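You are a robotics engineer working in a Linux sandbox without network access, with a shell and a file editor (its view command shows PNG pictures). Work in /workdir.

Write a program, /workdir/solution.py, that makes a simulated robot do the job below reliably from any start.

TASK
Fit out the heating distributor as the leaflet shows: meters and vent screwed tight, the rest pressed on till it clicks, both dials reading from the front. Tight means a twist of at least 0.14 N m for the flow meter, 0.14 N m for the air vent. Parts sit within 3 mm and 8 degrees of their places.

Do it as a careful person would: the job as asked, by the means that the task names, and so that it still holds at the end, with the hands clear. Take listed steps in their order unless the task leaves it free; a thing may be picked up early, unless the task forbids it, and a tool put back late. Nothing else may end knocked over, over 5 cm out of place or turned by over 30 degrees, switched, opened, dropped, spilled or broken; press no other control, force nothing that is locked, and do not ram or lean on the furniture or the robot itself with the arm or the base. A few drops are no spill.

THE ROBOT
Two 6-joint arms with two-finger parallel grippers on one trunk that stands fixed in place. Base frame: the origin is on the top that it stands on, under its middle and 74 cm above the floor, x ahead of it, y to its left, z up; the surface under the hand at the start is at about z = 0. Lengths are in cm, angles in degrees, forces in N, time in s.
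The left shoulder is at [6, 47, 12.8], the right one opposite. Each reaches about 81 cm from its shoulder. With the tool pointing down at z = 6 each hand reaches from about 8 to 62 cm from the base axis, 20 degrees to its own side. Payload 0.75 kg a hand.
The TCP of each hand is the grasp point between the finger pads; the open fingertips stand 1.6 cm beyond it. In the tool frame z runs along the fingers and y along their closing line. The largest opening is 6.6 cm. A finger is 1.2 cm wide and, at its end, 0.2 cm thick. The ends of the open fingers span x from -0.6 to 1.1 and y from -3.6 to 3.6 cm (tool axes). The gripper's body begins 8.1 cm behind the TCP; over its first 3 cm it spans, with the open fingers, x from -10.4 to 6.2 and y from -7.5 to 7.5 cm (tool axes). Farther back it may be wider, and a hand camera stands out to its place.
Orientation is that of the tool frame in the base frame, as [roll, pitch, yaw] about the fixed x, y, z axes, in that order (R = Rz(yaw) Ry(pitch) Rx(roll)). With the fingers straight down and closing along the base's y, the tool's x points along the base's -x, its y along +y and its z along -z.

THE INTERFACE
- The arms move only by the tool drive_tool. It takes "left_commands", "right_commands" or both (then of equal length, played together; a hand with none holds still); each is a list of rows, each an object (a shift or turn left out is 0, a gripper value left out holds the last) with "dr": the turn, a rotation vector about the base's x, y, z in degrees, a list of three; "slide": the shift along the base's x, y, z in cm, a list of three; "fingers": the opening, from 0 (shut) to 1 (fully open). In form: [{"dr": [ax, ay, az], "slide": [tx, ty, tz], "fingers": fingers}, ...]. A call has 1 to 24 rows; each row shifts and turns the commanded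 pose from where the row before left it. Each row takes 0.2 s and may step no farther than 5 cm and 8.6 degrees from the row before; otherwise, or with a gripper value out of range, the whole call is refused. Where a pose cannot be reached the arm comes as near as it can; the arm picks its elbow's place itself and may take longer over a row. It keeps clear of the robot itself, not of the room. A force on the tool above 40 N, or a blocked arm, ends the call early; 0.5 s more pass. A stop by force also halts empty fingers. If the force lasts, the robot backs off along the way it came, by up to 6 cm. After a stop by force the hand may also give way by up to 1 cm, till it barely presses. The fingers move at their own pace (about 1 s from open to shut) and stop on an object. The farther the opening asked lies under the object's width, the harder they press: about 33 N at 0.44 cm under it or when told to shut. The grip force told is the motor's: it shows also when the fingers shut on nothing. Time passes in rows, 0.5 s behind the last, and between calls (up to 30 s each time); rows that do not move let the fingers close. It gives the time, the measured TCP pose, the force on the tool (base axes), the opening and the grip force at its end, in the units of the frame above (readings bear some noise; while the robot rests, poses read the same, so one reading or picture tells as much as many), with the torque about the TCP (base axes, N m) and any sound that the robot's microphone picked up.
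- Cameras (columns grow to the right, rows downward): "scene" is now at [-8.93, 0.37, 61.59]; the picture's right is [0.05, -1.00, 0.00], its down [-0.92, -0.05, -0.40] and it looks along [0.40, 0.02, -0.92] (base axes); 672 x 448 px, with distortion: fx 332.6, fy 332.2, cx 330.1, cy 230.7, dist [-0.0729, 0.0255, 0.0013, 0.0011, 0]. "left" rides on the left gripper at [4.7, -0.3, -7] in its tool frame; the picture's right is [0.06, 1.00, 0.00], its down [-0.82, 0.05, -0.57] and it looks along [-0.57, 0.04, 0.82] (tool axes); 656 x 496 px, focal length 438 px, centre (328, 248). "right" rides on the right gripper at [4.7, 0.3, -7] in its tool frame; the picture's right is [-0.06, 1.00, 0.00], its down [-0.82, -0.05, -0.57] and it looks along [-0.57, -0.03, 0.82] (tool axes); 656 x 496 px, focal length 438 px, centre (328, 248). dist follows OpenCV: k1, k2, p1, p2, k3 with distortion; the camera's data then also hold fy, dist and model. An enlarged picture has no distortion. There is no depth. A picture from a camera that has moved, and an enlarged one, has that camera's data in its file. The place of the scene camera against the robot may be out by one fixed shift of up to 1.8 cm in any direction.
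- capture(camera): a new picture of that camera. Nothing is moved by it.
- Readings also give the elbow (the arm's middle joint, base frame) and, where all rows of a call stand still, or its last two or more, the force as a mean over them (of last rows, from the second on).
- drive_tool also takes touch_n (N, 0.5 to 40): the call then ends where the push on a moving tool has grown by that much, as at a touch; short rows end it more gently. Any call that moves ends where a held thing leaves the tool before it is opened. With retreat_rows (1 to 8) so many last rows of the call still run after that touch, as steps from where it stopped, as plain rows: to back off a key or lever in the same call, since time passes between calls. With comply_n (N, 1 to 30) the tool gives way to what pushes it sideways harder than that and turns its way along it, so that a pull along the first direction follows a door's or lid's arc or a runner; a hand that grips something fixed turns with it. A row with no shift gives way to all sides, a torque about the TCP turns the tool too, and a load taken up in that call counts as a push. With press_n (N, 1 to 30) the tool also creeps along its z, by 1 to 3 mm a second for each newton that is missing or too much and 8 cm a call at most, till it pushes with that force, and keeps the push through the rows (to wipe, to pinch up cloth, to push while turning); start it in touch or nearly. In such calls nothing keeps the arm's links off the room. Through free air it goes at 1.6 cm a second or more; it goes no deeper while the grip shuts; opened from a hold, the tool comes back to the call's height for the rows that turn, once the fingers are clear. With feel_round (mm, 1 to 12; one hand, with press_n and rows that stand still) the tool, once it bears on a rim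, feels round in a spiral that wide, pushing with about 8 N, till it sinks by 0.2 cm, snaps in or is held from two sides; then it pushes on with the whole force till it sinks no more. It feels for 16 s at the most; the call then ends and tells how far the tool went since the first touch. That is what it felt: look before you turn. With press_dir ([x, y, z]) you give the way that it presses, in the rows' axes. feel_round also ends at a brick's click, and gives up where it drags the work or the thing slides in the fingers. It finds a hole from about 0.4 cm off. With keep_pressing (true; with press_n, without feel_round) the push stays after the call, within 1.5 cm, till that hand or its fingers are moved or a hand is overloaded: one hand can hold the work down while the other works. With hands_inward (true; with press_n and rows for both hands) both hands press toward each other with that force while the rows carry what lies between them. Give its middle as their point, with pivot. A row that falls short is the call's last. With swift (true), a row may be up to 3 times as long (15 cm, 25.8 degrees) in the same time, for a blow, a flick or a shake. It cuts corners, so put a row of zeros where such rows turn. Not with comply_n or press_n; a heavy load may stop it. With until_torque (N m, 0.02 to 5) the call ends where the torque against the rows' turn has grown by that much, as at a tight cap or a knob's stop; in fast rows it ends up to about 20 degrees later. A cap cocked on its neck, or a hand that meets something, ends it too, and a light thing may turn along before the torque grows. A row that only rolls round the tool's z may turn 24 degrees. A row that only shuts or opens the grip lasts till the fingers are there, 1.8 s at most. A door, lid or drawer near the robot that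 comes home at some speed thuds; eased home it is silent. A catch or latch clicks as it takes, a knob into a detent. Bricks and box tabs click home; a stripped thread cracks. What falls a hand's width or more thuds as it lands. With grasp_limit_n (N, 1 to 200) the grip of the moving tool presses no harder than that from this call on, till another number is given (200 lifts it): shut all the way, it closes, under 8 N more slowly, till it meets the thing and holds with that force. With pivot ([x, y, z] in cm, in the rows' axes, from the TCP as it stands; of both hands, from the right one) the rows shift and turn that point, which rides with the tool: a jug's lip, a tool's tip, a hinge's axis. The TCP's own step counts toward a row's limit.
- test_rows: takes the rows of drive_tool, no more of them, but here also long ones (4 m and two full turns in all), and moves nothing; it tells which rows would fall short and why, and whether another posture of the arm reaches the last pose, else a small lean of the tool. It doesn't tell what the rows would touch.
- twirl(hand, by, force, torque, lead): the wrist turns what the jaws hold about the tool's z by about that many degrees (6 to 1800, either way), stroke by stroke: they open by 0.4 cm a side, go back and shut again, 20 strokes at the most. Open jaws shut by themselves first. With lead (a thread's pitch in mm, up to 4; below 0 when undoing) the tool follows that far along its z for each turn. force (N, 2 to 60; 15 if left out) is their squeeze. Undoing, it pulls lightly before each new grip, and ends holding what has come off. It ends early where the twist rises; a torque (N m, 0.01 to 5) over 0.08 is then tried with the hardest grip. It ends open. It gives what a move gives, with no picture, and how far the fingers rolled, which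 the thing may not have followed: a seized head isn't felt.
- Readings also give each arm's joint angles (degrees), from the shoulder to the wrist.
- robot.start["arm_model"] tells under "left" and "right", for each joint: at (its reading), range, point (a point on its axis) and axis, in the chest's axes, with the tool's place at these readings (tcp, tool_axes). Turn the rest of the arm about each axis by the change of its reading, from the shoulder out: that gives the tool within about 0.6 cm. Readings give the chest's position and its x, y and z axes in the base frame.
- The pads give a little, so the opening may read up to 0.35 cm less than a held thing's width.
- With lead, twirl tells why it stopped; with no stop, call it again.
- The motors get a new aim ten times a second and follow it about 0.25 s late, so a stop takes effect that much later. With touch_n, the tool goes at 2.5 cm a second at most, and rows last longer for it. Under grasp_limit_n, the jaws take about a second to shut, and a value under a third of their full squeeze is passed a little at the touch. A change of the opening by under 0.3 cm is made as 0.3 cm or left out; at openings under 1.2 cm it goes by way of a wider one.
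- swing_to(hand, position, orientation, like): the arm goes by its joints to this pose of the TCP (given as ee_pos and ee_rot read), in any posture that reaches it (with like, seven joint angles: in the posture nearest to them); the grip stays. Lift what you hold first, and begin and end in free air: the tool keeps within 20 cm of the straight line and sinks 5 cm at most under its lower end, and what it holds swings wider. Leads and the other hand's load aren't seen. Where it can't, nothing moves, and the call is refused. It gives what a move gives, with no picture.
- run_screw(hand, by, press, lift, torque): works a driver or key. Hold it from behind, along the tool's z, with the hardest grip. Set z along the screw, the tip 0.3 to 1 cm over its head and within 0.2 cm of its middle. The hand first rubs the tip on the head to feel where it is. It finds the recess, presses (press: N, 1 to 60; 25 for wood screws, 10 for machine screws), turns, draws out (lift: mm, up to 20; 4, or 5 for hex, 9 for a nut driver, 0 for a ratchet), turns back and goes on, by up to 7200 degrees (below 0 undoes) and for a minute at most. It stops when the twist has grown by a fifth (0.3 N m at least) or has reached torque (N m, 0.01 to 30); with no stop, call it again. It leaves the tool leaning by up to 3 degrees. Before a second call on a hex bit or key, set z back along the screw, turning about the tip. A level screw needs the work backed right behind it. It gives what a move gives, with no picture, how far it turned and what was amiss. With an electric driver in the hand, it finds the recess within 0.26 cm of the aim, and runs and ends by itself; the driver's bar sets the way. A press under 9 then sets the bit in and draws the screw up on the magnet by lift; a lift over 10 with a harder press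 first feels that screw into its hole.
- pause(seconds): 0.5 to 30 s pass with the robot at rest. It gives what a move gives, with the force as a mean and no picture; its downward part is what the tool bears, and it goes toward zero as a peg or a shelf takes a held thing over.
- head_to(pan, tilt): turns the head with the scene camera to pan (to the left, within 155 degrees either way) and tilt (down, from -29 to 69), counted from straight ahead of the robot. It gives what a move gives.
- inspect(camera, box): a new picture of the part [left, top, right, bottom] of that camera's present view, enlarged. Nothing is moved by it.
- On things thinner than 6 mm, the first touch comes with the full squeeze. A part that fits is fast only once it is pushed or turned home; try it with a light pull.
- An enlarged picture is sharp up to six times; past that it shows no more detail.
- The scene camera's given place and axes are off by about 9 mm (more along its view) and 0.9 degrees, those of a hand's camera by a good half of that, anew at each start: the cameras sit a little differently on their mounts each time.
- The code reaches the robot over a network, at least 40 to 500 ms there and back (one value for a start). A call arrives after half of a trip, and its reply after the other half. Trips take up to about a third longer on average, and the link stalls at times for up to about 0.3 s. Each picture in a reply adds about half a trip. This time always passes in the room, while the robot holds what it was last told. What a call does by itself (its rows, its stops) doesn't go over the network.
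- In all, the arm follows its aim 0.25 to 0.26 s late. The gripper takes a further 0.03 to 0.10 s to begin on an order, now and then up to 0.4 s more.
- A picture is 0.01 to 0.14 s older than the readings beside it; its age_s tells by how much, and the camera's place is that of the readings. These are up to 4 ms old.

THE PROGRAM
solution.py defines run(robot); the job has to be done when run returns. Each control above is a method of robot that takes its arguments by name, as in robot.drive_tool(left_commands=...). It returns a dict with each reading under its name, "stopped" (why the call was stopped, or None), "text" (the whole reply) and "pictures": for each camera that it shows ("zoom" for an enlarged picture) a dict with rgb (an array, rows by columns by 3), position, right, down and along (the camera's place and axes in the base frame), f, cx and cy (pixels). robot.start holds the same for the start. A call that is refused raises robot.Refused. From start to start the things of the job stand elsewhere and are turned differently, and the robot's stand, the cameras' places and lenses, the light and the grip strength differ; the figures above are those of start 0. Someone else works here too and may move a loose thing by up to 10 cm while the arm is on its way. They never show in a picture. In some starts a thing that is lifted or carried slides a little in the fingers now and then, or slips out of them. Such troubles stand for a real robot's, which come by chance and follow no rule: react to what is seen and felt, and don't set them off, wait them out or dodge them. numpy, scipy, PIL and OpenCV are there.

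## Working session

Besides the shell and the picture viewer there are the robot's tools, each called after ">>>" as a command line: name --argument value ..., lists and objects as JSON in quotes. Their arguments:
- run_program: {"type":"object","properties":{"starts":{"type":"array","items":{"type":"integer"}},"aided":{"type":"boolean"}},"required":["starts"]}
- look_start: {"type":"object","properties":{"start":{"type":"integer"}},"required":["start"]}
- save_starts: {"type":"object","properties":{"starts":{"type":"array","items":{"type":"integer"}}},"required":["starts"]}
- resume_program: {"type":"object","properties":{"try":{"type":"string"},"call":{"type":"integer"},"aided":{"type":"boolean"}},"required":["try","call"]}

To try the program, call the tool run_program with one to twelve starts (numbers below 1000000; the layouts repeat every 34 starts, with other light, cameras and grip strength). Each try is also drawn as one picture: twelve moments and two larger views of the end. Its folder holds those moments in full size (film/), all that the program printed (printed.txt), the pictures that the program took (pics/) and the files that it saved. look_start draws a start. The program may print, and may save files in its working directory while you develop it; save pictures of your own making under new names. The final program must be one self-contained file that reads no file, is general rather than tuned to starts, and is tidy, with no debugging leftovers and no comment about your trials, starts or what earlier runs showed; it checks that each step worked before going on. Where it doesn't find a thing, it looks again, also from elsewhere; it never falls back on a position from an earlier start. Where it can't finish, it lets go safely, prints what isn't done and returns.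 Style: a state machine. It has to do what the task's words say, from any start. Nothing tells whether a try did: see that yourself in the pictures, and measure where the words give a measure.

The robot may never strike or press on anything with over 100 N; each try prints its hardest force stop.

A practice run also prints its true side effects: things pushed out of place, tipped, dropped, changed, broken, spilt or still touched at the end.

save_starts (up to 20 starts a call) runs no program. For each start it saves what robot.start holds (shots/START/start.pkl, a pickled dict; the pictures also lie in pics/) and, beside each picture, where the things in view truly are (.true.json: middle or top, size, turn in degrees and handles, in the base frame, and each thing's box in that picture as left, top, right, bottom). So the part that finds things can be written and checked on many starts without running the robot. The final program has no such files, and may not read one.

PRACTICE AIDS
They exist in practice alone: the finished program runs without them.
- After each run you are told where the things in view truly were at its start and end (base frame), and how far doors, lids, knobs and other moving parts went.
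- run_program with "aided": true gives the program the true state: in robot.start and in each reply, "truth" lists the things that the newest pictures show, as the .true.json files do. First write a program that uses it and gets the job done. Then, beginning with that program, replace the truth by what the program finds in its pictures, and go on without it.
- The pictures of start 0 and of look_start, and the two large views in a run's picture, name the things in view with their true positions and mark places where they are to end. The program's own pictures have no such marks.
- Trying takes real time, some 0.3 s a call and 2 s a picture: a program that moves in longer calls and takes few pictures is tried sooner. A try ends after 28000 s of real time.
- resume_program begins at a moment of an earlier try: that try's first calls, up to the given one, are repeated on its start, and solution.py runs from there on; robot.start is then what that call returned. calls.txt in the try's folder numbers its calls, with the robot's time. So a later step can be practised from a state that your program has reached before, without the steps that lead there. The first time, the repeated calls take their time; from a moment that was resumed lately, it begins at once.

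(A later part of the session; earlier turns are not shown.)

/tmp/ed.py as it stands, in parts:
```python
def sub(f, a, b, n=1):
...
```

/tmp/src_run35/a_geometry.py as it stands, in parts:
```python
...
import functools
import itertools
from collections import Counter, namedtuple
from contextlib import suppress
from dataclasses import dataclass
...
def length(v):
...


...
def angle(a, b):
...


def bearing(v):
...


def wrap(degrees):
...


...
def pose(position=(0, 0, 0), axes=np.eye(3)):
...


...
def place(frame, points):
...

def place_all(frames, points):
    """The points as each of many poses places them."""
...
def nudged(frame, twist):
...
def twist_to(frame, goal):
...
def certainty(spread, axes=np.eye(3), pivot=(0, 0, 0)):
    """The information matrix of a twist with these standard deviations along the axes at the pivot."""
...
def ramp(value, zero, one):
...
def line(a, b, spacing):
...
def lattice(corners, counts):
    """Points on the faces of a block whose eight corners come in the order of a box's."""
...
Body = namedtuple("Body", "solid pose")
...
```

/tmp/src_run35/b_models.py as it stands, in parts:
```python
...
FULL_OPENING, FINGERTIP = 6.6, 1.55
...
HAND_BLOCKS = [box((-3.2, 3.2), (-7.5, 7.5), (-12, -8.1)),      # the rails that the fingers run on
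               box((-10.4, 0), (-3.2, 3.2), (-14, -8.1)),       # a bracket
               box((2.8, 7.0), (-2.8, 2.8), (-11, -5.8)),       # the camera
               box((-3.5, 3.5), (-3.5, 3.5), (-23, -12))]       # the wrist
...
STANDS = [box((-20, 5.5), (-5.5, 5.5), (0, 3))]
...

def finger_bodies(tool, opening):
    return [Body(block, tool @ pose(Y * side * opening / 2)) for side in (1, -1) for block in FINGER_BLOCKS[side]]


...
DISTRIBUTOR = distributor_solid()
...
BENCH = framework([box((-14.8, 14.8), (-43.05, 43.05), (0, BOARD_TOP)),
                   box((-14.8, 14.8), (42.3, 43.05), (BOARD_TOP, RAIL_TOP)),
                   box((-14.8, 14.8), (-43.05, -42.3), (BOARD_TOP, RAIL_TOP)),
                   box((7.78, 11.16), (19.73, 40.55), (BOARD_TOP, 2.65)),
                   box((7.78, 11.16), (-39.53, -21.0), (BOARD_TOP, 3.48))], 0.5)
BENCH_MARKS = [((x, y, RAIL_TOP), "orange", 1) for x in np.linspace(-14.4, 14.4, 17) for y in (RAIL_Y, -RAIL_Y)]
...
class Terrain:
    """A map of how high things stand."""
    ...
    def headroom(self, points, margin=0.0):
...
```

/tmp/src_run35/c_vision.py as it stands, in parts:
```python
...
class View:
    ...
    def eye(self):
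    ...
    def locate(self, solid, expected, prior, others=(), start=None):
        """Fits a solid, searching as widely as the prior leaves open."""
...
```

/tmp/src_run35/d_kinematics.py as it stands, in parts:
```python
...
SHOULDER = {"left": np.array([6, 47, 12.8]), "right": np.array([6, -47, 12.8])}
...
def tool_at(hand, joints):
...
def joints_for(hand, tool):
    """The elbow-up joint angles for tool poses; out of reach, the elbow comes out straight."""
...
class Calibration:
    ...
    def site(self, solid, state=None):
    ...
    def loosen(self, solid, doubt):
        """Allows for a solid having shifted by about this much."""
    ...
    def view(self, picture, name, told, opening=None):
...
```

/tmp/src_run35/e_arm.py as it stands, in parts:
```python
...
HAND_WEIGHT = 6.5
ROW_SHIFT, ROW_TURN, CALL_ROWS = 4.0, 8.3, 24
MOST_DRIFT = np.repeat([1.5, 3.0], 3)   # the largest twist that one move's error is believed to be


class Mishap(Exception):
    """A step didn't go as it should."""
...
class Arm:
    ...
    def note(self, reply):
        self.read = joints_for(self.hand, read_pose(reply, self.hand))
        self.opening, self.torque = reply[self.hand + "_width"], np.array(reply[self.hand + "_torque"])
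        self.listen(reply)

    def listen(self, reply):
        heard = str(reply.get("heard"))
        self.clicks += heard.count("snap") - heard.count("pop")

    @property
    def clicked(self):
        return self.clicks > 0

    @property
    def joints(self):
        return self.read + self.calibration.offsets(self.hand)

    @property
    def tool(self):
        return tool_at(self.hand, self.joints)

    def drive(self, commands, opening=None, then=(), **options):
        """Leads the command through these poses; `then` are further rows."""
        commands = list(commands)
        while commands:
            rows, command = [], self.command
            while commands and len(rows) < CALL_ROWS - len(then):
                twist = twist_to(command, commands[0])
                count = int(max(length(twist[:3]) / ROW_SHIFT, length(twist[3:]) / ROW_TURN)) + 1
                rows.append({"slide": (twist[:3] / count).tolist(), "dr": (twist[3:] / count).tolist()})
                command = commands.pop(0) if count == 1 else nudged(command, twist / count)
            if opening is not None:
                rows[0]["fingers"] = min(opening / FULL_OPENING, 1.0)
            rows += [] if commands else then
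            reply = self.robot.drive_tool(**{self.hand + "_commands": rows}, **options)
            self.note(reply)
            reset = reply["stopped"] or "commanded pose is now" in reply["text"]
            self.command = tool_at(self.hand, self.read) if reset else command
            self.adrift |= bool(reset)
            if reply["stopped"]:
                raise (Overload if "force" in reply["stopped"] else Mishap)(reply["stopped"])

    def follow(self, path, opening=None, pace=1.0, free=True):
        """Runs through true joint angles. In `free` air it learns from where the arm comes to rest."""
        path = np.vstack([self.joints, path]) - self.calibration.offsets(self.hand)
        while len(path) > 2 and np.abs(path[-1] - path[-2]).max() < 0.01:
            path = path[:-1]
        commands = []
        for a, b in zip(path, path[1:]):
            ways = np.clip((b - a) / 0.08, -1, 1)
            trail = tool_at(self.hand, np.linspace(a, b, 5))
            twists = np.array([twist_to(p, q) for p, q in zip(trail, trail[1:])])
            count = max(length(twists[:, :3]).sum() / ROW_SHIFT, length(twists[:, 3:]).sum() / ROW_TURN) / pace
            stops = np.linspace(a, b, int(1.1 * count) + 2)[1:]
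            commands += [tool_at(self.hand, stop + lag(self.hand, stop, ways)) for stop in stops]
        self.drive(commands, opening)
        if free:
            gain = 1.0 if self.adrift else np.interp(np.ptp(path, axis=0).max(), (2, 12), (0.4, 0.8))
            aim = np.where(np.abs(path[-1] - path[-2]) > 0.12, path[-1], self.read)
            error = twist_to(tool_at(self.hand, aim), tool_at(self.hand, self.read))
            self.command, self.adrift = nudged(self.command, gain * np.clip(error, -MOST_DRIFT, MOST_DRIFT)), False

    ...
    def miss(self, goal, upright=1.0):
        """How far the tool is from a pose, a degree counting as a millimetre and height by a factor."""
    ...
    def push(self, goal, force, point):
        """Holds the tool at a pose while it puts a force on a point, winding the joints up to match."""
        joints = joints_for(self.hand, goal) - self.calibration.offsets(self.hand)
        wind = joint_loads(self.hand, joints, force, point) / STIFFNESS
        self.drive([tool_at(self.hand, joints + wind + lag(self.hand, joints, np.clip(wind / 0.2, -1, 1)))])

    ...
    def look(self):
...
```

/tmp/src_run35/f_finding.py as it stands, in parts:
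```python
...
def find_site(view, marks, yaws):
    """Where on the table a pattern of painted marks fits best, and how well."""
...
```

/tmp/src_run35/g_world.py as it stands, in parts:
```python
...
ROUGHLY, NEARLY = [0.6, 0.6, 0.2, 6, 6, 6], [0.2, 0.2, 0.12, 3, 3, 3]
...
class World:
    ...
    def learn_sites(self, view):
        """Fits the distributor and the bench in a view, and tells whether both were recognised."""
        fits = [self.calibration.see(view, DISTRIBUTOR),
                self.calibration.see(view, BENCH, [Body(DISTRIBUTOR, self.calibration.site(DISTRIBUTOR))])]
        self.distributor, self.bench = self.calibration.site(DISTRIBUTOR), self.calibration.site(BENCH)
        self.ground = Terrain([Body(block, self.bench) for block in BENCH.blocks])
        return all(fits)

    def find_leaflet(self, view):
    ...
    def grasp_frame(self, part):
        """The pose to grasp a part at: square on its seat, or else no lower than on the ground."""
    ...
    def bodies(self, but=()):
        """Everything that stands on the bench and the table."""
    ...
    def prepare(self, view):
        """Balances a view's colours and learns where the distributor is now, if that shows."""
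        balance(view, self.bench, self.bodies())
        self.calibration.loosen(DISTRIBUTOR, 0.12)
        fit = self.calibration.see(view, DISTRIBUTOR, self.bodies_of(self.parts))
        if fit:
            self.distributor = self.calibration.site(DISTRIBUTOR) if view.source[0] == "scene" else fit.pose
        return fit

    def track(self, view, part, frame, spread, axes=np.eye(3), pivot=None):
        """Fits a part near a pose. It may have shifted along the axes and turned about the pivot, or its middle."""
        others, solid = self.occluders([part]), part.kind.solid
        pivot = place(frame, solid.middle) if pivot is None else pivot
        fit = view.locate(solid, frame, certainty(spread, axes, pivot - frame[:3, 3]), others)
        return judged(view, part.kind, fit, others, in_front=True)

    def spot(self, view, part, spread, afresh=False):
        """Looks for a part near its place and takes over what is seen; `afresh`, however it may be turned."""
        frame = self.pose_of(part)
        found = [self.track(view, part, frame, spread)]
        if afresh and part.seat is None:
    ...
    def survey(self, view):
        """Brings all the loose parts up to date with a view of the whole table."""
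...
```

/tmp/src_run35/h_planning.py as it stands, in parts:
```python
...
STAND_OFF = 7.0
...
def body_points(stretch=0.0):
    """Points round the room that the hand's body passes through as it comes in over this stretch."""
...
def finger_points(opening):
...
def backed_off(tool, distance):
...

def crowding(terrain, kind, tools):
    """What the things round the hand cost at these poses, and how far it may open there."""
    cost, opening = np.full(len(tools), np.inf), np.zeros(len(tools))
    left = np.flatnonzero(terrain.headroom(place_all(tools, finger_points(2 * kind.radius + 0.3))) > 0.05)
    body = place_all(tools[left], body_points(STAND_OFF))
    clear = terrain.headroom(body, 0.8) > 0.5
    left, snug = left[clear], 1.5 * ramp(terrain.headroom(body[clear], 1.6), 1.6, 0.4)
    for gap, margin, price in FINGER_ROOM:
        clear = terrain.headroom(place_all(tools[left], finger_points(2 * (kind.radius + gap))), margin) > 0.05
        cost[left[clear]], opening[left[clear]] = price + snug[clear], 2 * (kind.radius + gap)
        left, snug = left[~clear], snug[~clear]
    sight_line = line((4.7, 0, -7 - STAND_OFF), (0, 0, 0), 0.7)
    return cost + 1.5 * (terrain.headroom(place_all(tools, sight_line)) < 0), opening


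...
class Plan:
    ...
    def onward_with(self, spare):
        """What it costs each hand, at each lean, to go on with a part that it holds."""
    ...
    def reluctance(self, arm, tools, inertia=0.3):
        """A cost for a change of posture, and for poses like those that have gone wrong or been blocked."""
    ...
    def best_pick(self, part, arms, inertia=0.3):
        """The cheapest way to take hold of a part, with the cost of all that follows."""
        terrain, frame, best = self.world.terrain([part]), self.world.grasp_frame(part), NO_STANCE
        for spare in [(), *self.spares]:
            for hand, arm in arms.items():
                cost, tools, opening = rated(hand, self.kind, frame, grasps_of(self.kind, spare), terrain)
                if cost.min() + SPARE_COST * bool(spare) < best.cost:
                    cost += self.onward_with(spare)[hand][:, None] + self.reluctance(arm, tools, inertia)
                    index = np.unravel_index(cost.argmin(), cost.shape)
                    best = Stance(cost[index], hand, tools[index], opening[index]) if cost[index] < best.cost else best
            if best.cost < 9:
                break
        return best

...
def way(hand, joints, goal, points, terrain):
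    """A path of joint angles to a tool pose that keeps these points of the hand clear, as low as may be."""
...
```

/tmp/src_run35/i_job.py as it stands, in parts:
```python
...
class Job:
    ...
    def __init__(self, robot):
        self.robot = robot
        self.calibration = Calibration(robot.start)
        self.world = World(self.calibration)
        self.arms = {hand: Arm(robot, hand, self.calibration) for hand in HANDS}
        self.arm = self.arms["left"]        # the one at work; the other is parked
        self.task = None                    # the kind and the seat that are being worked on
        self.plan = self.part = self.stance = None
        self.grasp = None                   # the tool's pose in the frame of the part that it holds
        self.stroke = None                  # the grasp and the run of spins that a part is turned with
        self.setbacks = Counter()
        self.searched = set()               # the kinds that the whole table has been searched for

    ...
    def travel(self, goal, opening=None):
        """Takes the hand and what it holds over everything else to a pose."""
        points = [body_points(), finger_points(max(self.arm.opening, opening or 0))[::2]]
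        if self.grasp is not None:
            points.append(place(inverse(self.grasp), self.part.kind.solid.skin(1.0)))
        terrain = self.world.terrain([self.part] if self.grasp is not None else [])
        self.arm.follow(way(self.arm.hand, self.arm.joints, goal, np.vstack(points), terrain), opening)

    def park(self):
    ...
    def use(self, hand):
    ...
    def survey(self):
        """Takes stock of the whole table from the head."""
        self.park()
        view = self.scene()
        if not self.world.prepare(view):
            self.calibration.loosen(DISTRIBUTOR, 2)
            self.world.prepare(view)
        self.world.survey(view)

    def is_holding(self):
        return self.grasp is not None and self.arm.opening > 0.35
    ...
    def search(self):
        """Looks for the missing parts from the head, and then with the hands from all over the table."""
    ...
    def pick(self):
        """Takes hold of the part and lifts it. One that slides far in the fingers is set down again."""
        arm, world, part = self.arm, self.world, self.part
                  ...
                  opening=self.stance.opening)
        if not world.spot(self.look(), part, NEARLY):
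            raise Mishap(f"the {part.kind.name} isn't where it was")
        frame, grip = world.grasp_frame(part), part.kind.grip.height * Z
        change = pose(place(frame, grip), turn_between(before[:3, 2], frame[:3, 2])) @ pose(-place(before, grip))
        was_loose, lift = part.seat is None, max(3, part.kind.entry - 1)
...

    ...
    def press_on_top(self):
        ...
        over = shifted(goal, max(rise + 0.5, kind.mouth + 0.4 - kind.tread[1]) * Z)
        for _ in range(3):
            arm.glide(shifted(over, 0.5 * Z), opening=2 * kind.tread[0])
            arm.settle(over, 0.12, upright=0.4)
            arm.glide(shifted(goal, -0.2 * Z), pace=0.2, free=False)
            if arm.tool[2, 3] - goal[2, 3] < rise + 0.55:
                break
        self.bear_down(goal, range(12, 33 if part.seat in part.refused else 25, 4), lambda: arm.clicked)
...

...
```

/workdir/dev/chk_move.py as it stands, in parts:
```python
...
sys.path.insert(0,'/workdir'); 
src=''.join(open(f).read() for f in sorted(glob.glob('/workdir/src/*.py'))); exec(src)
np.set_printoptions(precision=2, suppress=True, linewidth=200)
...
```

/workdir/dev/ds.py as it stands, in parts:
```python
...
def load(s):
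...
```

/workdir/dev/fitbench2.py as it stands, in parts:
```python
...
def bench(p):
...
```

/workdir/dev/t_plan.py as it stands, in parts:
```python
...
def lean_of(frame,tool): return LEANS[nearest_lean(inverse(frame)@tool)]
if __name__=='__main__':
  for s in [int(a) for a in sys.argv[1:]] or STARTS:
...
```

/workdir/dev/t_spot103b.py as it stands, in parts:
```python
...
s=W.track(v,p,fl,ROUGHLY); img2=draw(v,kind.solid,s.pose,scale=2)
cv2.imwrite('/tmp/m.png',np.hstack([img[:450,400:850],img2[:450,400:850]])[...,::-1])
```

>>> run_program --starts '[0,1]' --aided true

```text
start 0: the program ran to its end; ended at 152 s after 1475 calls; force stops 0; side effects: none; picture: runs/037_start0/film.png
truly, at the start (base frame, cm): heating distributor middle [30.1, 6.0, 5.5], turned -91.0 degrees; flow meter middle [41.0, 43.7, 4.8], turned -91.0 degrees; flow meter middle [41.0, 38.1, 4.8], turned -91.0 degrees; flow meter middle [40.9, 32.5, 4.8], turned -91.0 degrees; flow meter middle [41.8, 23.5, 2.4], turned -156.0 degrees; air vent middle [40.2, -32.0, 5.2], turned -91.0 degrees; lock collar middle [34.2, 28.8, 1.9], turned -91.0 degrees; lock collar middle [34.4, 37.7, 1.9], turned -168.0 degrees; lock collar middle [48.7, 33.0, 0.7], turned -121.0 degrees; lock collar middle [26.7, 37.5, 1.9], turned 94.0 degrees; adaptor ring middle [46.0, 40.2, 1.8], turned -30.0 degrees; adaptor ring middle [28.6, 45.9, 1.8], turned -29.0 degrees; adaptor ring middle [22.8, 45.6, 1.8], turned 105.0 degrees; adaptor ring middle [21.8, 29.4, 1.8], turned -26.0 degrees; actuator head middle [42.0, -1.6, 3.2], turned 43.0 degrees; actuator head middle [31.1, -26.1, 3.2], turned -117.0 degrees
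truly, at the end (base frame, cm): heating distributor middle [30.1, 6.0, 5.5], turned -91.0 degrees; flow meter middle [41.0, 43.7, 4.8], turned -91.0 degrees; flow meter middle [41.0, 38.1, 4.8], turned -91.0 degrees; flow meter middle [40.9, 32.5, 4.8], turned -91.0 degrees; flow meter middle [41.8, 23.5, 2.4], turned -156.0 degrees; air vent middle [40.2, -32.0, 5.2], turned -91.0 degrees; lock collar middle [34.2, 28.8, 1.9], turned -91.0 degrees; lock collar middle [34.4, 37.7, 1.9], turned -168.0 degrees; lock collar middle [48.7, 33.0, 0.7], turned -121.0 degrees; lock collar middle [26.7, 37.5, 1.9], turned 94.0 degrees; adaptor ring middle [46.0, 40.2, 1.8], turned -30.0 degrees; adaptor ring middle [28.6, 45.9, 1.8], turned -29.0 degrees; adaptor ring middle [22.8, 45.6, 1.8], turned 105.0 degrees; adaptor ring middle [21.8, 29.4, 1.8], turned -26.0 degrees; actuator head middle [42.0, -1.6, 3.2], turned 43.0 degrees; actuator head middle [31.1, -26.1, 3.2], turned -117.0 degrees

start 1: the program ran to its end; ended at 264 s after 680 calls; force stops 0; side effects: none; picture: runs/037_start1/film.png
truly, at the start (base frame, cm): heating distributor middle [31.5, 5.6, 5.5], turned -90.0 degrees; flow meter middle [42.0, 43.5, 4.8], turned -90.0 degrees; flow meter middle [42.0, 37.9, 4.8], turned -90.0 degrees; flow meter middle [42.0, 32.3, 4.8], turned -90.0 degrees; flow meter middle [42.0, 26.7, 4.8], turned -90.0 degrees; air vent middle [42.0, -32.2, 5.2], turned -90.0 degrees; lock collar middle [34.3, 28.6, 1.9], turned -94.0 degrees; lock collar middle [48.8, 42.9, 1.2], turned -47.0 degrees; lock collar middle [48.8, 30.4, 1.2], turned -18.0 degrees; lock collar middle [35.9, 44.9, 1.9], turned 69.0 degrees; adaptor ring middle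 [32.4, 34.1, 1.8], turned 13.0 degrees; adaptor ring middle [28.9, 27.3, 1.8], turned 3.0 degrees; adaptor ring middle [12.7, 35.2, 0.6], turned 75.0 degrees; adaptor ring middle [19.7, 43.1, 1.8], turned -130.0 degrees; actuator head middle [50.3, -10.4, 2.6], turned 30.0 degrees; actuator head middle [53.1, -35.4, 2.0], turned 4.0 degrees
truly, at the end (base frame, cm): heating distributor middle [31.5, 5.6, 5.5], turned -90.0 degrees; flow meter middle [42.0, 43.5, 4.8], turned -90.0 degrees; flow meter middle [42.0, 37.9, 4.8], turned -90.0 degrees; flow meter middle [42.0, 32.3, 4.8], turned -90.0 degrees; flow meter middle [42.0, 26.7, 4.8], turned -90.0 degrees; air vent middle [42.0, -32.2, 5.2], turned -90.0 degrees; lock collar middle [34.3, 28.6, 1.9], turned -94.0 degrees; lock collar middle [48.8, 42.9, 1.2], turned -47.0 degrees; lock collar middle [48.8, 30.4, 1.2], turned -18.0 degrees; lock collar middle [35.9, 44.9, 1.9], turned 69.0 degrees; adaptor ring middle [32.4, 34.1, 1.8], turned 13.0 degrees; adaptor ring middle [28.9, 27.3, 1.8], turned 3.0 degrees; adaptor ring middle [12.7, 35.2, 0.6], turned 75.0 degrees; adaptor ring middle [19.7, 43.1, 1.8], turned -130.0 degrees; actuator head middle [50.3, -10.4, 2.6], turned 30.0 degrees; actuator head middle [53.1, -35.4, 2.0], turned 4.0 degrees
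```

```bash
cd /workdir; cut -c1-520 runs/037_start0/log.txt
```

```text
a t 3.6 [25.98, 46.94, 25.84] [179.8, -0.4, 180.0] None || ["left joints allow a turn about the tool's z of: [170.0, -170.0]"] ['stopped', 'text', 'time_s', 'left_ee_pos', 'left_ee_rot', 'left_force', 'left_mean force', 'left_torque', 'left_width', 'left_gripper_force', 'left_joint angles', 'left_elbow', 'right_ee_pos', 'right_ee_rot', 'right_force', 'right_mean force', 'right_torque', 'right_width', 'right_gripper_force', 'right_joint angles', 'right_elbow', "left joints allow a turn about the tool's z of", 'chest
out and back t 6.2 [57.0, 47.17, 25.47] [179.8, 0.0, -180.0] None || ['left hand out of reach, approached as far as the arm can: row 8 (row 8: the arm is stretched; short by 1.0 cm and 0.0 degrees)', "left joints allow a turn about the tool's z of: [170.0, -170.0]"] 
zero t 7.0 [57.04, 47.17, 25.44] [179.8, 0.0, -180.0] None || ["left joints allow a turn about the tool's z of: [170.0, -170.0]"] 
back 2 t 7.8 [55.5, 47.17, 23.96] [179.8, -1.7, -180.0] None || ["left joints allow a turn about the tool's z of: [170.0, -170.0]"] 
small out and back t 9.0 [57.07, 47.17, 25.41] [179.8, 0.0, 180.0] None || ['left hand out of reach, approached as far as the arm can: row 3 (row 3: joint 5 at its end (1 is at the shoulder); short by 1.0 cm and 0.0 degrees)', "left joints allow a turn about the tool's z of: [170.0, -170.0]"] 
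zero t 9.8 [57.08, 47.16, 25.42] [179.8, 0.1, 180.0] None || ["left joints allow a turn about the tool's z of: [170.0, -170.0]"] 
'every row is in reach'
"right hand would fall short: row 10, 11, 12, 13 (row 10: the arm would meet the robot's body; short by 1.0 cm and 0.0 degrees; no clear posture reaches the last pose from here)"
"left hand would fall short: row 13 (row 13: the arm would meet the robot's body; short by 0.6 cm and 0.0 degrees; no clear posture reaches the last pose from here; it does with the tool turned by [7.0, 13.0, -3.0] degrees about the base axes)"
'every row is in reach'
'every row is in reach'
'every row is in reach'
'every row is in reach'
'every row is in reach'
'every row is in reach'
'every row is in reach'
'every row is in reach'
1465 400.38314938545227
```

```bash
cd /workdir && cat > dev/keep.py <<'E'
import sys, re, pickle, glob, numpy as np
exec(''.join(open(f).read() for f in sorted(glob.glob('/workdir/src/*.py'))))
np.set_printoptions(precision=2, suppress=True, linewidth=200)
S=[]; why=Counter()
for f in glob.glob('/workdir/runs/037_start*/probe.pkl'):
    for hand,poses,op,text in pickle.load(open(f,'rb')):
        m=re.search(r'short: row ([\d, ]+) \(row (\d+): ([^;]*);',text)
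        first=int(m[2]) if m else 99
        why[m[3] if m else text[:30]]+=1
        if m and ('body' not in m[3] or first<7): why['skipped']+=1; continue
        for k in range(8,14):
            if k<=first: S.append((hand,poses[k-1],op,k==first))
H=np.array([s[0] for s in S]); T=np.array([s[1] for s in S]); OP=np.array([s[2] for s in S]); B=np.array([s[3] for s in S])
T0=T.copy(); T0[:,1,3]-=np.where(H=='left',47,-47); T0[:,0,3]-=6
if __name__=='__main__':
    print(why, len(S), B.sum())
    st=Terrain([Body(b,np.eye(4)) for b in STANDS])
    for mg in (0,0.8,1.6,2.4):
        body=st.headroom(place_all(T,body_points()),mg); fing=np.array([st.headroom(place(t,finger_points(o)[finger_points(o)[:,2]<-2]),mg) for t,o in zip(T,OP)])
        print(mg,'body hit: blocked',(body[B]<0.5).mean().round(2),'free',(body[~B]<0.5).mean().round(2),' or fingers',((body<0.5)|(fing<0.5))[B].mean().round(2),((body<0.5)|(fing<0.5))[~B].mean().round(2))
    import matplotlib; matplotlib.use('Agg'); import matplotlib.pyplot as plt
    out=T0[:,:3,3]*[1,1,0]; r=length(out); out/=r[:,None]
    spin=wrap(bearing(T0[:,:3,0])-bearing(out)); lean=np.degrees(np.arcsin(np.sum(T0[:,:3,2]*out,1)))
    wrist=T0[:,:3,3]-12*T0[:,:3,2]; rw=length(wrist[:,:2])
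    fig,ax=plt.subplots(1,3,figsize=(18,6))
    for a,(x,y) in zip(ax,((spin,rw),(bearing(out),r),(r,T0[:,2,3]))):
        a.scatter(x[~B],y[~B],s=3,c='c'); a.scatter(x[B],y[B],s=6,c='r')
    ax[0].set_ylim(0,28); plt.tight_layout(); plt.savefig('/tmp/m.png',dpi=80)
E
python3 dev/keep.py
```

```text
Counter({'every row is in reach': 1532, "the arm would meet the robot's body": 603, 'skipped': 1}) 12099 602
0 body hit: blocked 0.57 free 0.09  or fingers 0.57 0.09
0.8 body hit: blocked 0.74 free 0.14  or fingers 0.74 0.14
1.6 body hit: blocked 0.88 free 0.2  or fingers 0.88 0.2
2.4 body hit: blocked 0.93 free 0.27  or fingers 0.94 0.28Traceback (most recent call last):
  File "/workdir/dev/keep.py", line 21, in <module>
    import matplotlib; matplotlib.use('Agg'); import matplotlib.pyplot as plt
    ^^^^^^^^^^^^^^^^^
ModuleNotFoundError: No module named 'matplotlib'
```

```bash
cd /workdir && cat > dev/keep2.py <<'E'
exec(open('/workdir/dev/keep.py').read().replace("__name__=='__main__'","0"))
from scipy.optimize import minimize
def pts(b,n=2.0): return lattice(b.corners,2+(np.ptp(b.corners,axis=0)/n).astype(int))
near=length(T0[:,:2,3])<26
T0,OP,B=T0[near],OP[near],B[near]
G={n:place_all(T0,pts(b)) for n,b in zip(('rails','bracket','camera','wrist'),HAND_BLOCKS)}
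G['fingers']=np.array([place(t,finger_points(o)[::2]) for t,o in zip(T0,OP)])
def cyl(P,R,Hh): 
    a,b=length(P[...,:2])-R,P[...,2]-Hh
    return (np.hypot(np.maximum(a,0),np.maximum(b,0))+np.minimum(np.maximum(a,b),0)).min(-1)
def plate(P):
    x,y=P[...,0]+6,np.abs(P[...,1])
    a=np.max([x-16.2,y-12,(x+y-22.2)/2**.5],0); b=P[...,2]-2.5
    return (np.hypot(np.maximum(a,0),np.maximum(b,0))+np.minimum(np.maximum(a,b),0)).min(-1)
print(len(B),B.sum())
for n,P in G.items():
    for name,d in (('cyl9',cyl(P,7,9)),('cyl16',cyl(P,7,16)),('cyl40',cyl(P,3,40)),('plate',plate(P))):
        print(n,name,'free min pct',np.percentile(d[~B],[0,0.1,1,3]),'blocked under the 0.3 pct',(d[B]<np.percentile(d[~B],0.3)).mean().round(2))
E
python3 dev/keep2.py
```

```text
11528 602
rails cyl9 free min pct [1.25 2.1  3.21 4.03] blocked under the 0.3 pct 0.14
rails cyl16 free min pct [-1.09  0.38  1.54  2.35] blocked under the 0.3 pct 0.11
rails cyl40 free min pct [2.91 4.08 5.47 6.3 ] blocked under the 0.3 pct 0.11
rails plate free min pct [0.93 2.58 4.66 6.13] blocked under the 0.3 pct 0.03
bracket cyl9 free min pct [-0.85  0.08  1.56  3.05] blocked under the 0.3 pct 0.05
bracket cyl16 free min pct [-3.65 -2.98 -1.4   0.03] blocked under the 0.3 pct 0.06
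bracket cyl40 free min pct [-0.54  0.31  2.11  3.82] blocked under the 0.3 pct 0.05
bracket plate free min pct [1.56 3.15 5.23 6.76] blocked under the 0.3 pct 0.04
camera cyl9 free min pct [-0.81  0.1   1.69  3.  ] blocked under the 0.3 pct 0.05
camera cyl16 free min pct [-2.   -1.12  0.51  1.95] blocked under the 0.3 pct 0.06
camera cyl40 free min pct [1.72 2.79 4.51 5.94] blocked under the 0.3 pct 0.06
camera plate free min pct [0.62 2.03 3.9  5.26] blocked under the 0.3 pct 0.02
wrist cyl9 free min pct [3.6  4.67 6.41 7.45] blocked under the 0.3 pct 0.06
wrist cyl16 free min pct [0.04 1.2  2.89 4.  ] blocked under the 0.3 pct 0.09
wrist cyl40 free min pct [0.81 2.28 4.59 6.17] blocked under the 0.3 pct 0.05
wrist plate free min pct [ 5.3   6.72  9.05 10.49] blocked under the 0.3 pct 0.03
fingers cyl9 free min pct [2.51 3.2  4.04 4.7 ] blocked under the 0.3 pct 0.18
fingers cyl16 free min pct [1.79 2.67 3.64 4.37] blocked under the 0.3 pct 0.13
fingers cyl40 free min pct [5.79 6.67 7.64 8.37] blocked under the 0.3 pct 0.13
fingers plate free min pct [-0.83  0.12  1.38  2.23] blocked under the 0.3 pct 0.06
```

```bash
cd /workdir && cat > dev/keep3.py <<'E'
exec(open('/workdir/dev/keep.py').read().replace("__name__=='__main__'","0"))
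out=T0[:,:3,3]*[1,1,0]; r=length(out); out/=r[:,None]
spin=wrap(bearing(T0[:,:3,0])-bearing(out)); lean=np.degrees(np.arcsin(np.sum(T0[:,:3,2]*out,1)))
w=T0[:,:3,3]-6*T0[:,:3,2]; rw=length(w[:,:2])
def plot(x,y,xl,yl,sel=None):
    im=np.full((500,600,3),255,np.uint8); sel=np.ones(len(x),bool) if sel is None else sel
    for v in np.arange(np.ceil(yl[0]/5)*5,yl[1],5): yy=int(500-(v-yl[0])/(yl[1]-yl[0])*500); cv2.line(im,(0,yy),(600,yy),(220,220,220)); cv2.putText(im,'%d'%v,(0,yy),0,0.4,(0,0,0))
    for m,c in ((~B,(200,200,0)),(B,(0,0,255))):
        for a,b in zip(x[m&sel],y[m&sel]): cv2.circle(im,(int((a-xl[0])/(xl[1]-xl[0])*600),int(500-(b-yl[0])/(yl[1]-yl[0])*500)),2,c,-1)
    return im
ims=[plot(spin,rw,(-180,180),(5,28)),plot(bearing(out),rw,(-100,100),(5,28)),plot(w[:,2],rw,(3,18),(5,28))]
cv2.imwrite('/tmp/m.png',np.hstack(ims))
E
python3 dev/keep3.py
```

```text
(no output)
```

View /tmp/m.png

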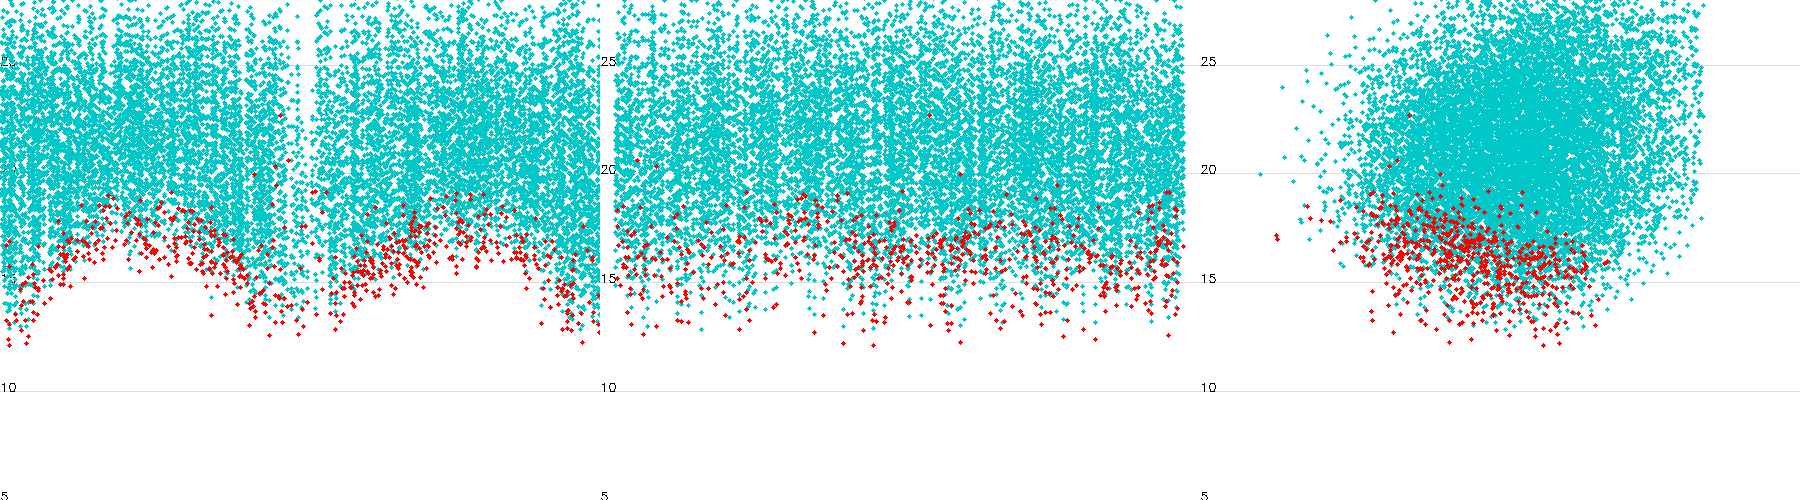

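```bash
cd /workdir && cat > dev/keep4.py <<'E'
exec(open('/workdir/dev/keep.py').read().replace("__name__=='__main__'","0"))
from scipy.optimize import minimize
w=T0[:,:3,3]-6*T0[:,:3,2]; near=length(w[:,:2])<21
T0,OP,B=T0[near],OP[near],B[near]
print(len(B),B.sum())
def dist(p,n):
    R0,slope,R1,ko=p[:4]; sp=p[4:].reshape(n,4)
    c=np.vstack([sp[:,:3],sp[:,:3]*[1,-1,1]]); rad=np.r_[sp[:,3],sp[:,3]]
    P=place_all(T0,c)+ko*(OP[:,None,None]-4.2)*np.sign(c[:,1])[None,:,None]*T0[:,None,:3,1]*(np.arange(2*n)%n<1)[None,:,None]
    rr=length(P[...,:2])
    return (np.minimum((rr-(R0-slope*P[...,2]))/np.hypot(1,slope),rr-R1)-rad).min(1)
def loss(p,n): d=dist(p,n)/0.25; return np.mean(np.where(B,4*np.logaddexp(0,d),np.logaddexp(0,-d)))+1e-4*np.sum(p[4:].reshape(n,4)[:,3]**2)
for init in ([(0,7,-6,1)],[(0,7,-6,1),(0,3.3,1,1)],[(1,7,-6,1),(-1,7,-9,1),(0,3.3,1,1),(5,1,-7,1)]):
    n=len(init); p=minimize(loss,np.r_[13,0.5,5,0,np.ravel(init)],args=(n,),method='Powell',options=dict(maxiter=25,xtol=1e-2,ftol=1e-4)); d=dist(p.x,n)
    print(round(p.fun,3),p.x[:4],p.x[4:].reshape(n,4).round(1).tolist(),'blocked pct',np.percentile(d[B],[50,90,97,99]),'free pct',np.percentile(d[~B],[0.1,1,3]))
E
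timeout 500 python3 dev/keep4.py
```

```text
6004 601
0.515 [16.83  0.46  5.    0.02] [[-0.2, 3.1, -5.6, 2.2]] blocked pct [-0.83  0.39  1.49  2.95] free pct [-1.87 -1.11 -0.67]
0.406 [13.87  0.39  6.38 -0.07] [[-0.2, 2.9, -8.4, 5.1], [-0.2, 3.7, -0.7, 1.3]] blocked pct [-0.74  0.19  1.02  2.58] free pct [-1.77 -1.06 -0.55]
0.364 [14.72  0.44 -2.38  0.07] [[0.5, 4.0, -7.3, 3.4], [-2.0, 0.0, -13.2, 5.6], [-0.4, 3.7, -1.8, 1.5], [5.3, 1.8, -11.7, -0.1]] blocked pct [-0.7   0.15  0.68  1.52] free pct [-1.79 -0.98 -0.57]
```

```bash
cd /workdir && cat > dev/keep5.py <<'E'
exec(open('/workdir/dev/keep.py').read().replace("__name__=='__main__'","0"))
from scipy.optimize import minimize
w=T0[:,:3,3]-6*T0[:,:3,2]; near=length(w[:,:2])<20.5
T0,OP,B=T0[near],OP[near],B[near]
def dist(p,n,mode):
    R0,slope,a4,a1=p[:4]; c=p[4:].reshape(n,3); c=np.vstack([c,c*[1,-1,1]])
    P=place_all(T0,c); rr=length(P[...,:2]); az=np.arctan2(P[...,1],P[...,0])
    if mode==1: rr=rr+a4*np.cos(4*az)+a1*np.cos(az)
    if mode==2: rr=np.max([P[...,0]+a1,np.abs(P[...,1]),(P[...,0]+np.abs(P[...,1]))/2**.5+a4],0)
    return ((rr-(R0-slope*P[...,2]))/np.hypot(1,slope)).min(1)
def loss(p,n,mode): d=dist(p,n,mode)/0.25; return np.mean(np.where(B,4*np.logaddexp(0,d),np.logaddexp(0,-d)))
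for mode in (0,1,2):
  for init in ([(0,7,-7),(0,3.3,0)],[(2,7.5,-8),(-2,7.5,-8),(0,3.3,1),(6,2,-7),(-8,0,-10)]):
    n=len(init); p=minimize(loss,np.r_[15,0.45,0,0,np.ravel(init)],args=(n,mode),method='L-BFGS-B',options=dict(maxiter=60,eps=1e-3)); d=dist(p.x,n,mode)
    print(mode,round(p.fun,3),p.x[:4],p.x[4:].reshape(n,3).round(1).tolist(),'blocked',np.percentile(d[B],[50,90,97,99]),'free',np.percentile(d[~B],[0.1,1,3]))
E
timeout 500 python3 dev/keep5.py
```

```text
0 0.515 [17.06  0.28  0.    0.  ] [[-0.8, 3.8, -10.5], [0.0, 3.2, -4.6]] blocked [-0.78  0.34  1.42  2.27] free [-1.79 -1.1  -0.65]
0 0.402 [15.74  0.39  0.    0.  ] [[2.0, 5.4, -6.2], [-1.9, 5.7, -7.0], [-0.2, 3.4, -1.3], [2.9, 3.9, -8.5], [-6.1, -0.3, -12.2]] blocked [-0.72  0.17  0.64  1.29] free [-1.68 -1.09 -0.59]
1 0.492 [17.5   0.33  0.2  -0.26] [[-0.9, 3.8, -12.3], [-0.0, 3.1, -4.8]] blocked [-0.79  0.29  1.4   2.37] free [-1.8  -1.1  -0.62]
1 0.383 [15.05  0.38  0.26 -0.26] [[2.3, 5.9, -6.2], [-2.0, 6.3, -7.2], [-0.3, 3.4, -0.5], [3.3, 3.9, -8.2], [-6.4, 0.4, -11.8]] blocked [-0.71  0.1   0.68  1.44] free [-1.62 -1.01 -0.55]
2 0.514 [16.74  0.33 -0.76 -0.3 ] [[-1.5, 3.3, -13.1], [0.0, 3.3, -4.8]] blocked [-0.71  0.35  1.33  2.23] free [-1.85 -1.14 -0.68]
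2 0.397 [13.93  0.37 -0.78 -0.38] [[2.6, 6.3, -6.2], [-2.4, 6.7, -7.1], [-0.3, 3.3, 0.1], [4.0, 2.3, -8.4], [-6.6, 0.1, -10.7]] blocked [-0.67  0.13  0.69  1.43] free [-1.76 -1.07 -0.6 ]
```

```bash
cd /workdir
head -30 src/a_geometry.py | grep -nE "^(import|from)"; cd dev && cat > /tmp/e1.py <<'E'
from ed import *
sub('src/a_geometry.py','import itertools\n','import itertools\nimport re\n')
between_old = open('/workdir/src/e_arm.py').read()
a=between_old.index('    def drive(self'); b=between_old.index('    def follow(self')
new='''    def drive(self, commands, opening=None, then=(), **options):
        """Leads the command through these poses, and past any that are out of reach; `then` are further rows."""
        commands, shortfalls = list(commands), 0
        while commands or then:
            rows, stops = [], [self.command]
            while commands and len(rows) < CALL_ROWS - len(then):
                twist = twist_to(stops[-1], commands[0])
                count = int(max(length(twist[:3]) / ROW_SHIFT, length(twist[3:]) / ROW_TURN)) + 1
                rows.append({"slide": (twist[:3] / count).tolist(), "dr": (twist[3:] / count).tolist()})
                stops.append(commands.pop(0) if count == 1 else nudged(stops[-1], twist / count))
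            if opening is not None:
                rows[0]["fingers"] = min(opening / FULL_OPENING, 1.0)
            rows += [] if commands else then
            reply = self.robot.drive_tool(**{self.hand + "_commands": rows}, **options)
            self.note(reply)
            short = re.search(r"out of reach[^:]*: row (\\d+)", reply["text"])
            reset = bool(reply["stopped"] or short)
            self.command, self.adrift = tool_at(self.hand, self.read) if reset else stops[-1], self.adrift or reset
            if reply["stopped"]:
                raise (Overload if "force" in reply["stopped"] else Mishap)(reply["stopped"])
            rows_run = int(short[1]) if short else len(rows)
            if not commands and rows_run >= len(stops) - 1 + len(then):
                return
            shortfalls += reset
            commands = stops[rows_run + 1:] + commands if shortfalls <= MOST_SHORTFALLS else []

'''
open('/workdir/src/e_arm.py','w').write(between_old[:a]+new+between_old[b:])
sub('src/e_arm.py',"ROW_SHIFT, ROW_TURN, CALL_ROWS = 4.0, 8.3, 24\n","ROW_SHIFT, ROW_TURN, CALL_ROWS = 4.0, 8.3, 24\nMOST_SHORTFALLS = 6     # rows of one move that may be out of reach before it is given up\n")
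sub('src/i_job.py',"""        self.arm.follow(way(self.arm.hand, self.arm.joints, goal, np.vstack(points), terrain), opening)
""","""        for _ in range(3):
            self.arm.follow(way(self.arm.hand, self.arm.joints, goal, np.vstack(points), terrain), opening)
            if self.arm.miss(goal) < 5:
                return
        raise Barred(f"the {self.arm.hand} hand can't get there")
""")
E
python3 /tmp/e1.py; cd ..; grep -n "Overload" src/*.py | cut -c1-140; cat dev/t_site.py | head -50; grep -h "commanded pose is now" runs/0[23]*_start*/log.txt | grep -v "stopped in\|MISHAP" | cut -c1-200 | head -3
```

```text
9:import functools
10:import itertools
11:from collections import Counter, namedtuple
12:from contextlib import suppress
13:from dataclasses import dataclass
15:import cv2
16:import numpy as np
17:from scipy.spatial import ConvexHull
18:from scipy.spatial.transform import Rotation
src/e_arm.py:18:class Overload(Mishap):
src/e_arm.py:89:                raise (Overload if "force" in reply["stopped"] else Mishap)(reply["stopped"])
src/i_job.py:47:            if isinstance(mishap, Overload) and state in (self.approach, self.carry):
src/i_job.py:187:            with suppress(Overload):
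src/i_job.py:429:            with suppress(Overload):
from t_plan import *
W=world_of(14); print(W.leaflet[:3,3], W.bench[:3,3])
rng=np.random.default_rng(int(sys.argv[1]))
for n in range(int(sys.argv[2])):
    while True:
        x,y,yaw=rng.uniform(27,40),rng.uniform(-9,9),rng.uniform(-180,180)
        D=pose((x,y,0))@about(2,yaw); c=place(D,[(a,b,0) for a in(-16.4,16.3) for b in (-5.5,5.5)])
        f=place(D,[(a,b,0) for a in(-9.8,12.1) for b in (-7.3,7.3)])
        if c[:,0].max()<W.leaflet[0,3]+2.5 and f[:,0].max()<48 and f[:,0].min()>16: break
    W.distributor=D; W.parts=[]; out=[]
    for kind in KINDS:
        t=[]
        for i in sorted(range(len(kind.seats)),key=lambda i:-length(W.seat(kind,i)[:3,3]-SHOULDER['left'])):
            P=Plan(W,kind,i,False); d=min(c.min() for c in P.driving.values()); e=P.direct(P.terrain()).min()
            t.append('%s/%s'%(('%.0f'%d) if np.isfinite(d) else 'INF',('%.0f'%e) if np.isfinite(e) else 'INF'))
            W.parts.append(Part(kind,pose(kind.seats[i]),seat=i,home=True))
        out.append(kind.name[:3]+' '+' '.join(t))
    print('%.0f %.0f %.0f'%(x,y,yaw),'|'.join(out),flush=True)
```

```bash
cd /workdir/dev && cat > /tmp/e2.py <<'E'
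from ed import *
sub('src/e_arm.py','''class Overload(Mishap):
''','''class Blocked(Mishap):
    """The hand didn't get to where it was sent."""


class Overload(Blocked):
''')
sub('src/e_arm.py','''        """Leads the command through these poses, and past any that are out of reach; `then` are further rows."""
''','''        """Leads the command through these poses, and past any that are out of reach; `then` are further rows.

        Tells whether the last row was in reach.
        """
''')
sub('src/e_arm.py','''len(stops) - 1 + len(then):
                return
            shortfalls += reset
            commands = stops[rows_run + 1:] + commands if shortfalls <= MOST_SHORTFALLS else []
''','''len(stops) - 1 + len(then):
                return not short
            shortfalls += reset
            commands = stops[rows_run + 1:] + commands if shortfalls <= MOST_SHORTFALLS else []
        return False
''')
sub('src/e_arm.py','''        self.drive(commands, opening)
        if free:
''','''        if self.drive(commands, opening) and free:
''')
sub('src/i_job.py','''            self.arm.follow(way(self.arm.hand, self.arm.joints, goal, np.vstack(points), terrain), opening)
            if self.arm.miss(goal) < 5:
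                return
        raise Barred(f"the {self.arm.hand} hand can't get there")
''','''            path = way(arm.hand, arm.joints, goal, np.vstack(points), terrain)
            arm.follow(path, opening)
            if arm.miss(tool_at(arm.hand, path[-1])) < 4:
                return
        raise Blocked(f"the {arm.hand} hand doesn't get to its goal")
''')
sub('src/i_job.py','''        points = [body_points(), finger_points(max(self.arm.opening, opening or 0))[::2]]
''','''        arm = self.arm
        points = [body_points(), finger_points(max(arm.opening, opening or 0))[::2]]
''')
sub('src/i_job.py','isinstance(mishap, Overload) and state','isinstance(mishap, Blocked) and state')
sub('src/i_job.py','''        if not world.spot(self.look(), part, NEARLY):
            raise Mishap(f"the {part.kind.name} isn't where it was")
        frame, grip = world.grasp_frame(part), part.kind.grip.height * Z
''','''        view, grip = self.look(), part.kind.grip.height * Z
        seen = world.spot(view, part, NEARLY) or world.spot(view, part, ROUGHLY, afresh=True)
        frame = world.grasp_frame(part)
        if not seen or length(place(frame - before, grip)) > 1.5 or angle(frame[:3, 2], before[:3, 2]) > 15:
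            raise Mishap(f"the {part.kind.name} isn't where it was")
''')
sub('src/i_job.py','''        if not self.world.prepare(view):
            self.calibration.loosen(DISTRIBUTOR, 2)
            self.world.prepare(view)
        self.world.survey(view)
''','''        if not self.world.prepare(view):
            self.calibration.loosen(DISTRIBUTOR, 2)
            self.world.prepare(view)
        self.world.follow_bench(view)
        self.world.survey(view)
''')
sub('src/g_world.py','''        self.distributor, self.bench = self.calibration.site(DISTRIBUTOR), self.calibration.site(BENCH)
        self.ground = Terrain([Body(block, self.bench) for block in BENCH.blocks])
        return all(fits)
''','''        self.distributor = self.calibration.site(DISTRIBUTOR)
        self.set_bench(self.calibration.site(BENCH))
        return all(fits)

    def set_bench(self, frame):
        self.bench, self.ground = frame, Terrain([Body(block, frame) for block in BENCH.blocks])

    def follow_bench(self, view):
        """Takes over the bench's pose from a scene view if it has been pushed."""
        guess, _ = find_site(view, BENCH_MARKS, bearing(self.bench[:3, 0]) + np.arange(-9, 10, 1.5))
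        fit = view.locate(BENCH, guess, certainty([1, 1, 0.01, 0.05, 0.05, 1]), self.bodies())
        if fit.support > 0.55 and length(place(fit.pose - self.bench, BENCH.blocks[0].corners)).max() > 0.8:
            self.set_bench(fit.pose)
''')
sub('src/b_models.py','''def finger_bodies(tool''','''# The robot keeps these points of a hand out of a cone round the base of its arm.
GUARDED_POINTS = np.array([(x, side * y, z) for side in (1, -1) for x, y, z in
                           ((2, 5.4, -6.2), (-1.9, 5.7, -7), (-0.2, 3.4, -1.3), (2.9, 3.9, -8.5), (-6.1, 0, -12.2))])
CONE_RADIUS, CONE_TAPER = 15.7, 0.39


def finger_bodies(tool''')
sub('src/h_planning.py','''def crowding(terrain''','''def awkwardness(arm, tools):
    """What it costs to come in to these poses: not near the arm's base, nor stretched out, which spoils the view."""
    joints = joints_for(arm.hand, np.array([backed_off(tools, STAND_OFF), tools])) - arm.offsets
    points = place_all(tool_at(arm.hand, joints), GUARDED_POINTS)
    room = np.min(length((points - SHOULDER[arm.hand])[..., :2]) + CONE_TAPER * points[..., 2], (0, -1)) - CONE_RADIUS
    cost = 12 * ramp(room, 1.8, -0.6) ** 2 + 3 * ramp(joints[0, ..., 2], 52, 32) + 2 * ramp(joints[0, ..., 4], 113, 124)
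    return np.where(room > -1.2, cost, np.inf)


def crowding(terrain''')
sub('src/h_planning.py','''                    cost += self.onward_with(spare)[hand][:, None] + self.reluctance(arm, tools, inertia)
''','''                    cost += self.onward_with(spare)[hand][:, None] + self.reluctance(arm, tools, inertia)
                    if part.seat is None:
                        cost += awkwardness(arm, tools)
''')
sub('src/e_arm.py','''    @property
    def joints(self):
        return self.read + self.calibration.offsets(self.hand)
''','''    @property
    def offsets(self):
        return self.calibration.offsets(self.hand)

    @property
    def joints(self):
        return self.read + self.offsets
''')
sub('src/e_arm.py','path = np.vstack([self.joints, path]) - self.calibration.offsets(self.hand)','path = np.vstack([self.joints, path]) - self.offsets')
sub('src/e_arm.py','joints = joints_for(self.hand, goal) - self.calibration.offsets(self.hand)','joints = joints_for(self.hand, goal) - self.offsets')
E
python3 /tmp/e2.py; grep -n -A3 "^def place" ../src/a_geometry.py; cat t_plan.py | head -40
```

```text
93:def place(frame, points):
94-    return np.asarray(points, float) @ frame[:3, :3].T + frame[:3, 3]
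95-
96-
97:def place_all(frames, points):
98-    """The points as each of many poses places them."""
99-    return points @ np.swapaxes(frames[..., :3, :3], -1, -2) + frames[..., None, :3, 3]
100-
from ds import *
class FA:
    def __init__(s,h): s.hand=h; s.joints=joints_for(h,PARKED[h])
def world_of(s):
    d,cal,v,hv=quick(s); W=World(cal); W.learn_sites(v); W.find_leaflet(v); W.survey(v); return W
def lean_of(frame,tool): return LEANS[nearest_lean(inverse(frame)@tool)]
if __name__=='__main__':
  for s in [int(a) for a in sys.argv[1:]] or STARTS:
    W=world_of(s); arms={h:FA(h) for h in HANDS}; out=[]; t0=time.time(); n=0
    for kind in KINDS:
        supply=SHOULDER["left" if sum(p.pose[1,3] for p in W.loose(kind))>0 else "right"]
        for i in sorted(range(len(kind.seats)),key=lambda i:-length(W.seat(kind,i)[:3,3]-supply)):
            txt=kind.name.split()[-1][:3]+':'
            for step in range(5):
                if not W.loose(kind): txt+='none'; break
                P=Plan(W,kind,i,True); n+=1; st,part=min([(P.best_pick(p,arms),p) for p in W.loose(kind)],key=lambda c:min(c[0].cost,99)-W.urgency(c[1])+W.mismatch(c[1],i))
                if np.isinf(st.cost): txt+='INF(%s tilt %d)'%(W.middle_of(part)[:2].round(),angle(part.pose[:3,2],Z)); W.parts.remove(part); break
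                g=squared_up(inverse(W.grasp_frame(part))@st.tool); d,seat=P.best_drop(part,arms[st.hand],g)
                txt+='%s%d[%d/%d]'%(st.hand[0].upper(),round(st.cost),angle(st.tool[:3,2],-Z),angle(d.tool[:3,2],-Z) if d.tool is not None else -1)
                if np.isinf(d.cost): txt+='NODROP'; W.parts.remove(part); break
                if seat:
                    W.parts.remove(part); h=min(HANDS,key=lambda h:P.driving[h].min()); l=LEANS[P.driving[h].argmin()]
                    txt+='!' if P.finishing[st.hand][nearest_lean(g)]<P.regrasp else h[0]+('%d'%l if l else '')
                    if kind in TURNED: txt+='(%d)'%np.ptp(P.best_stroke(None)[2])
                    break
                part.pose=tidied(kind,d.tool@inverse(g)); txt+='>' if part.pose[2,2]>0.9 else '~'
            W.parts.append(Part(kind,pose(kind.seats[i]),seat=i,home=True)); out.append(txt)
    print(s,'%.0fs/%d'%(time.time()-t0,n),' '.join(out))
```

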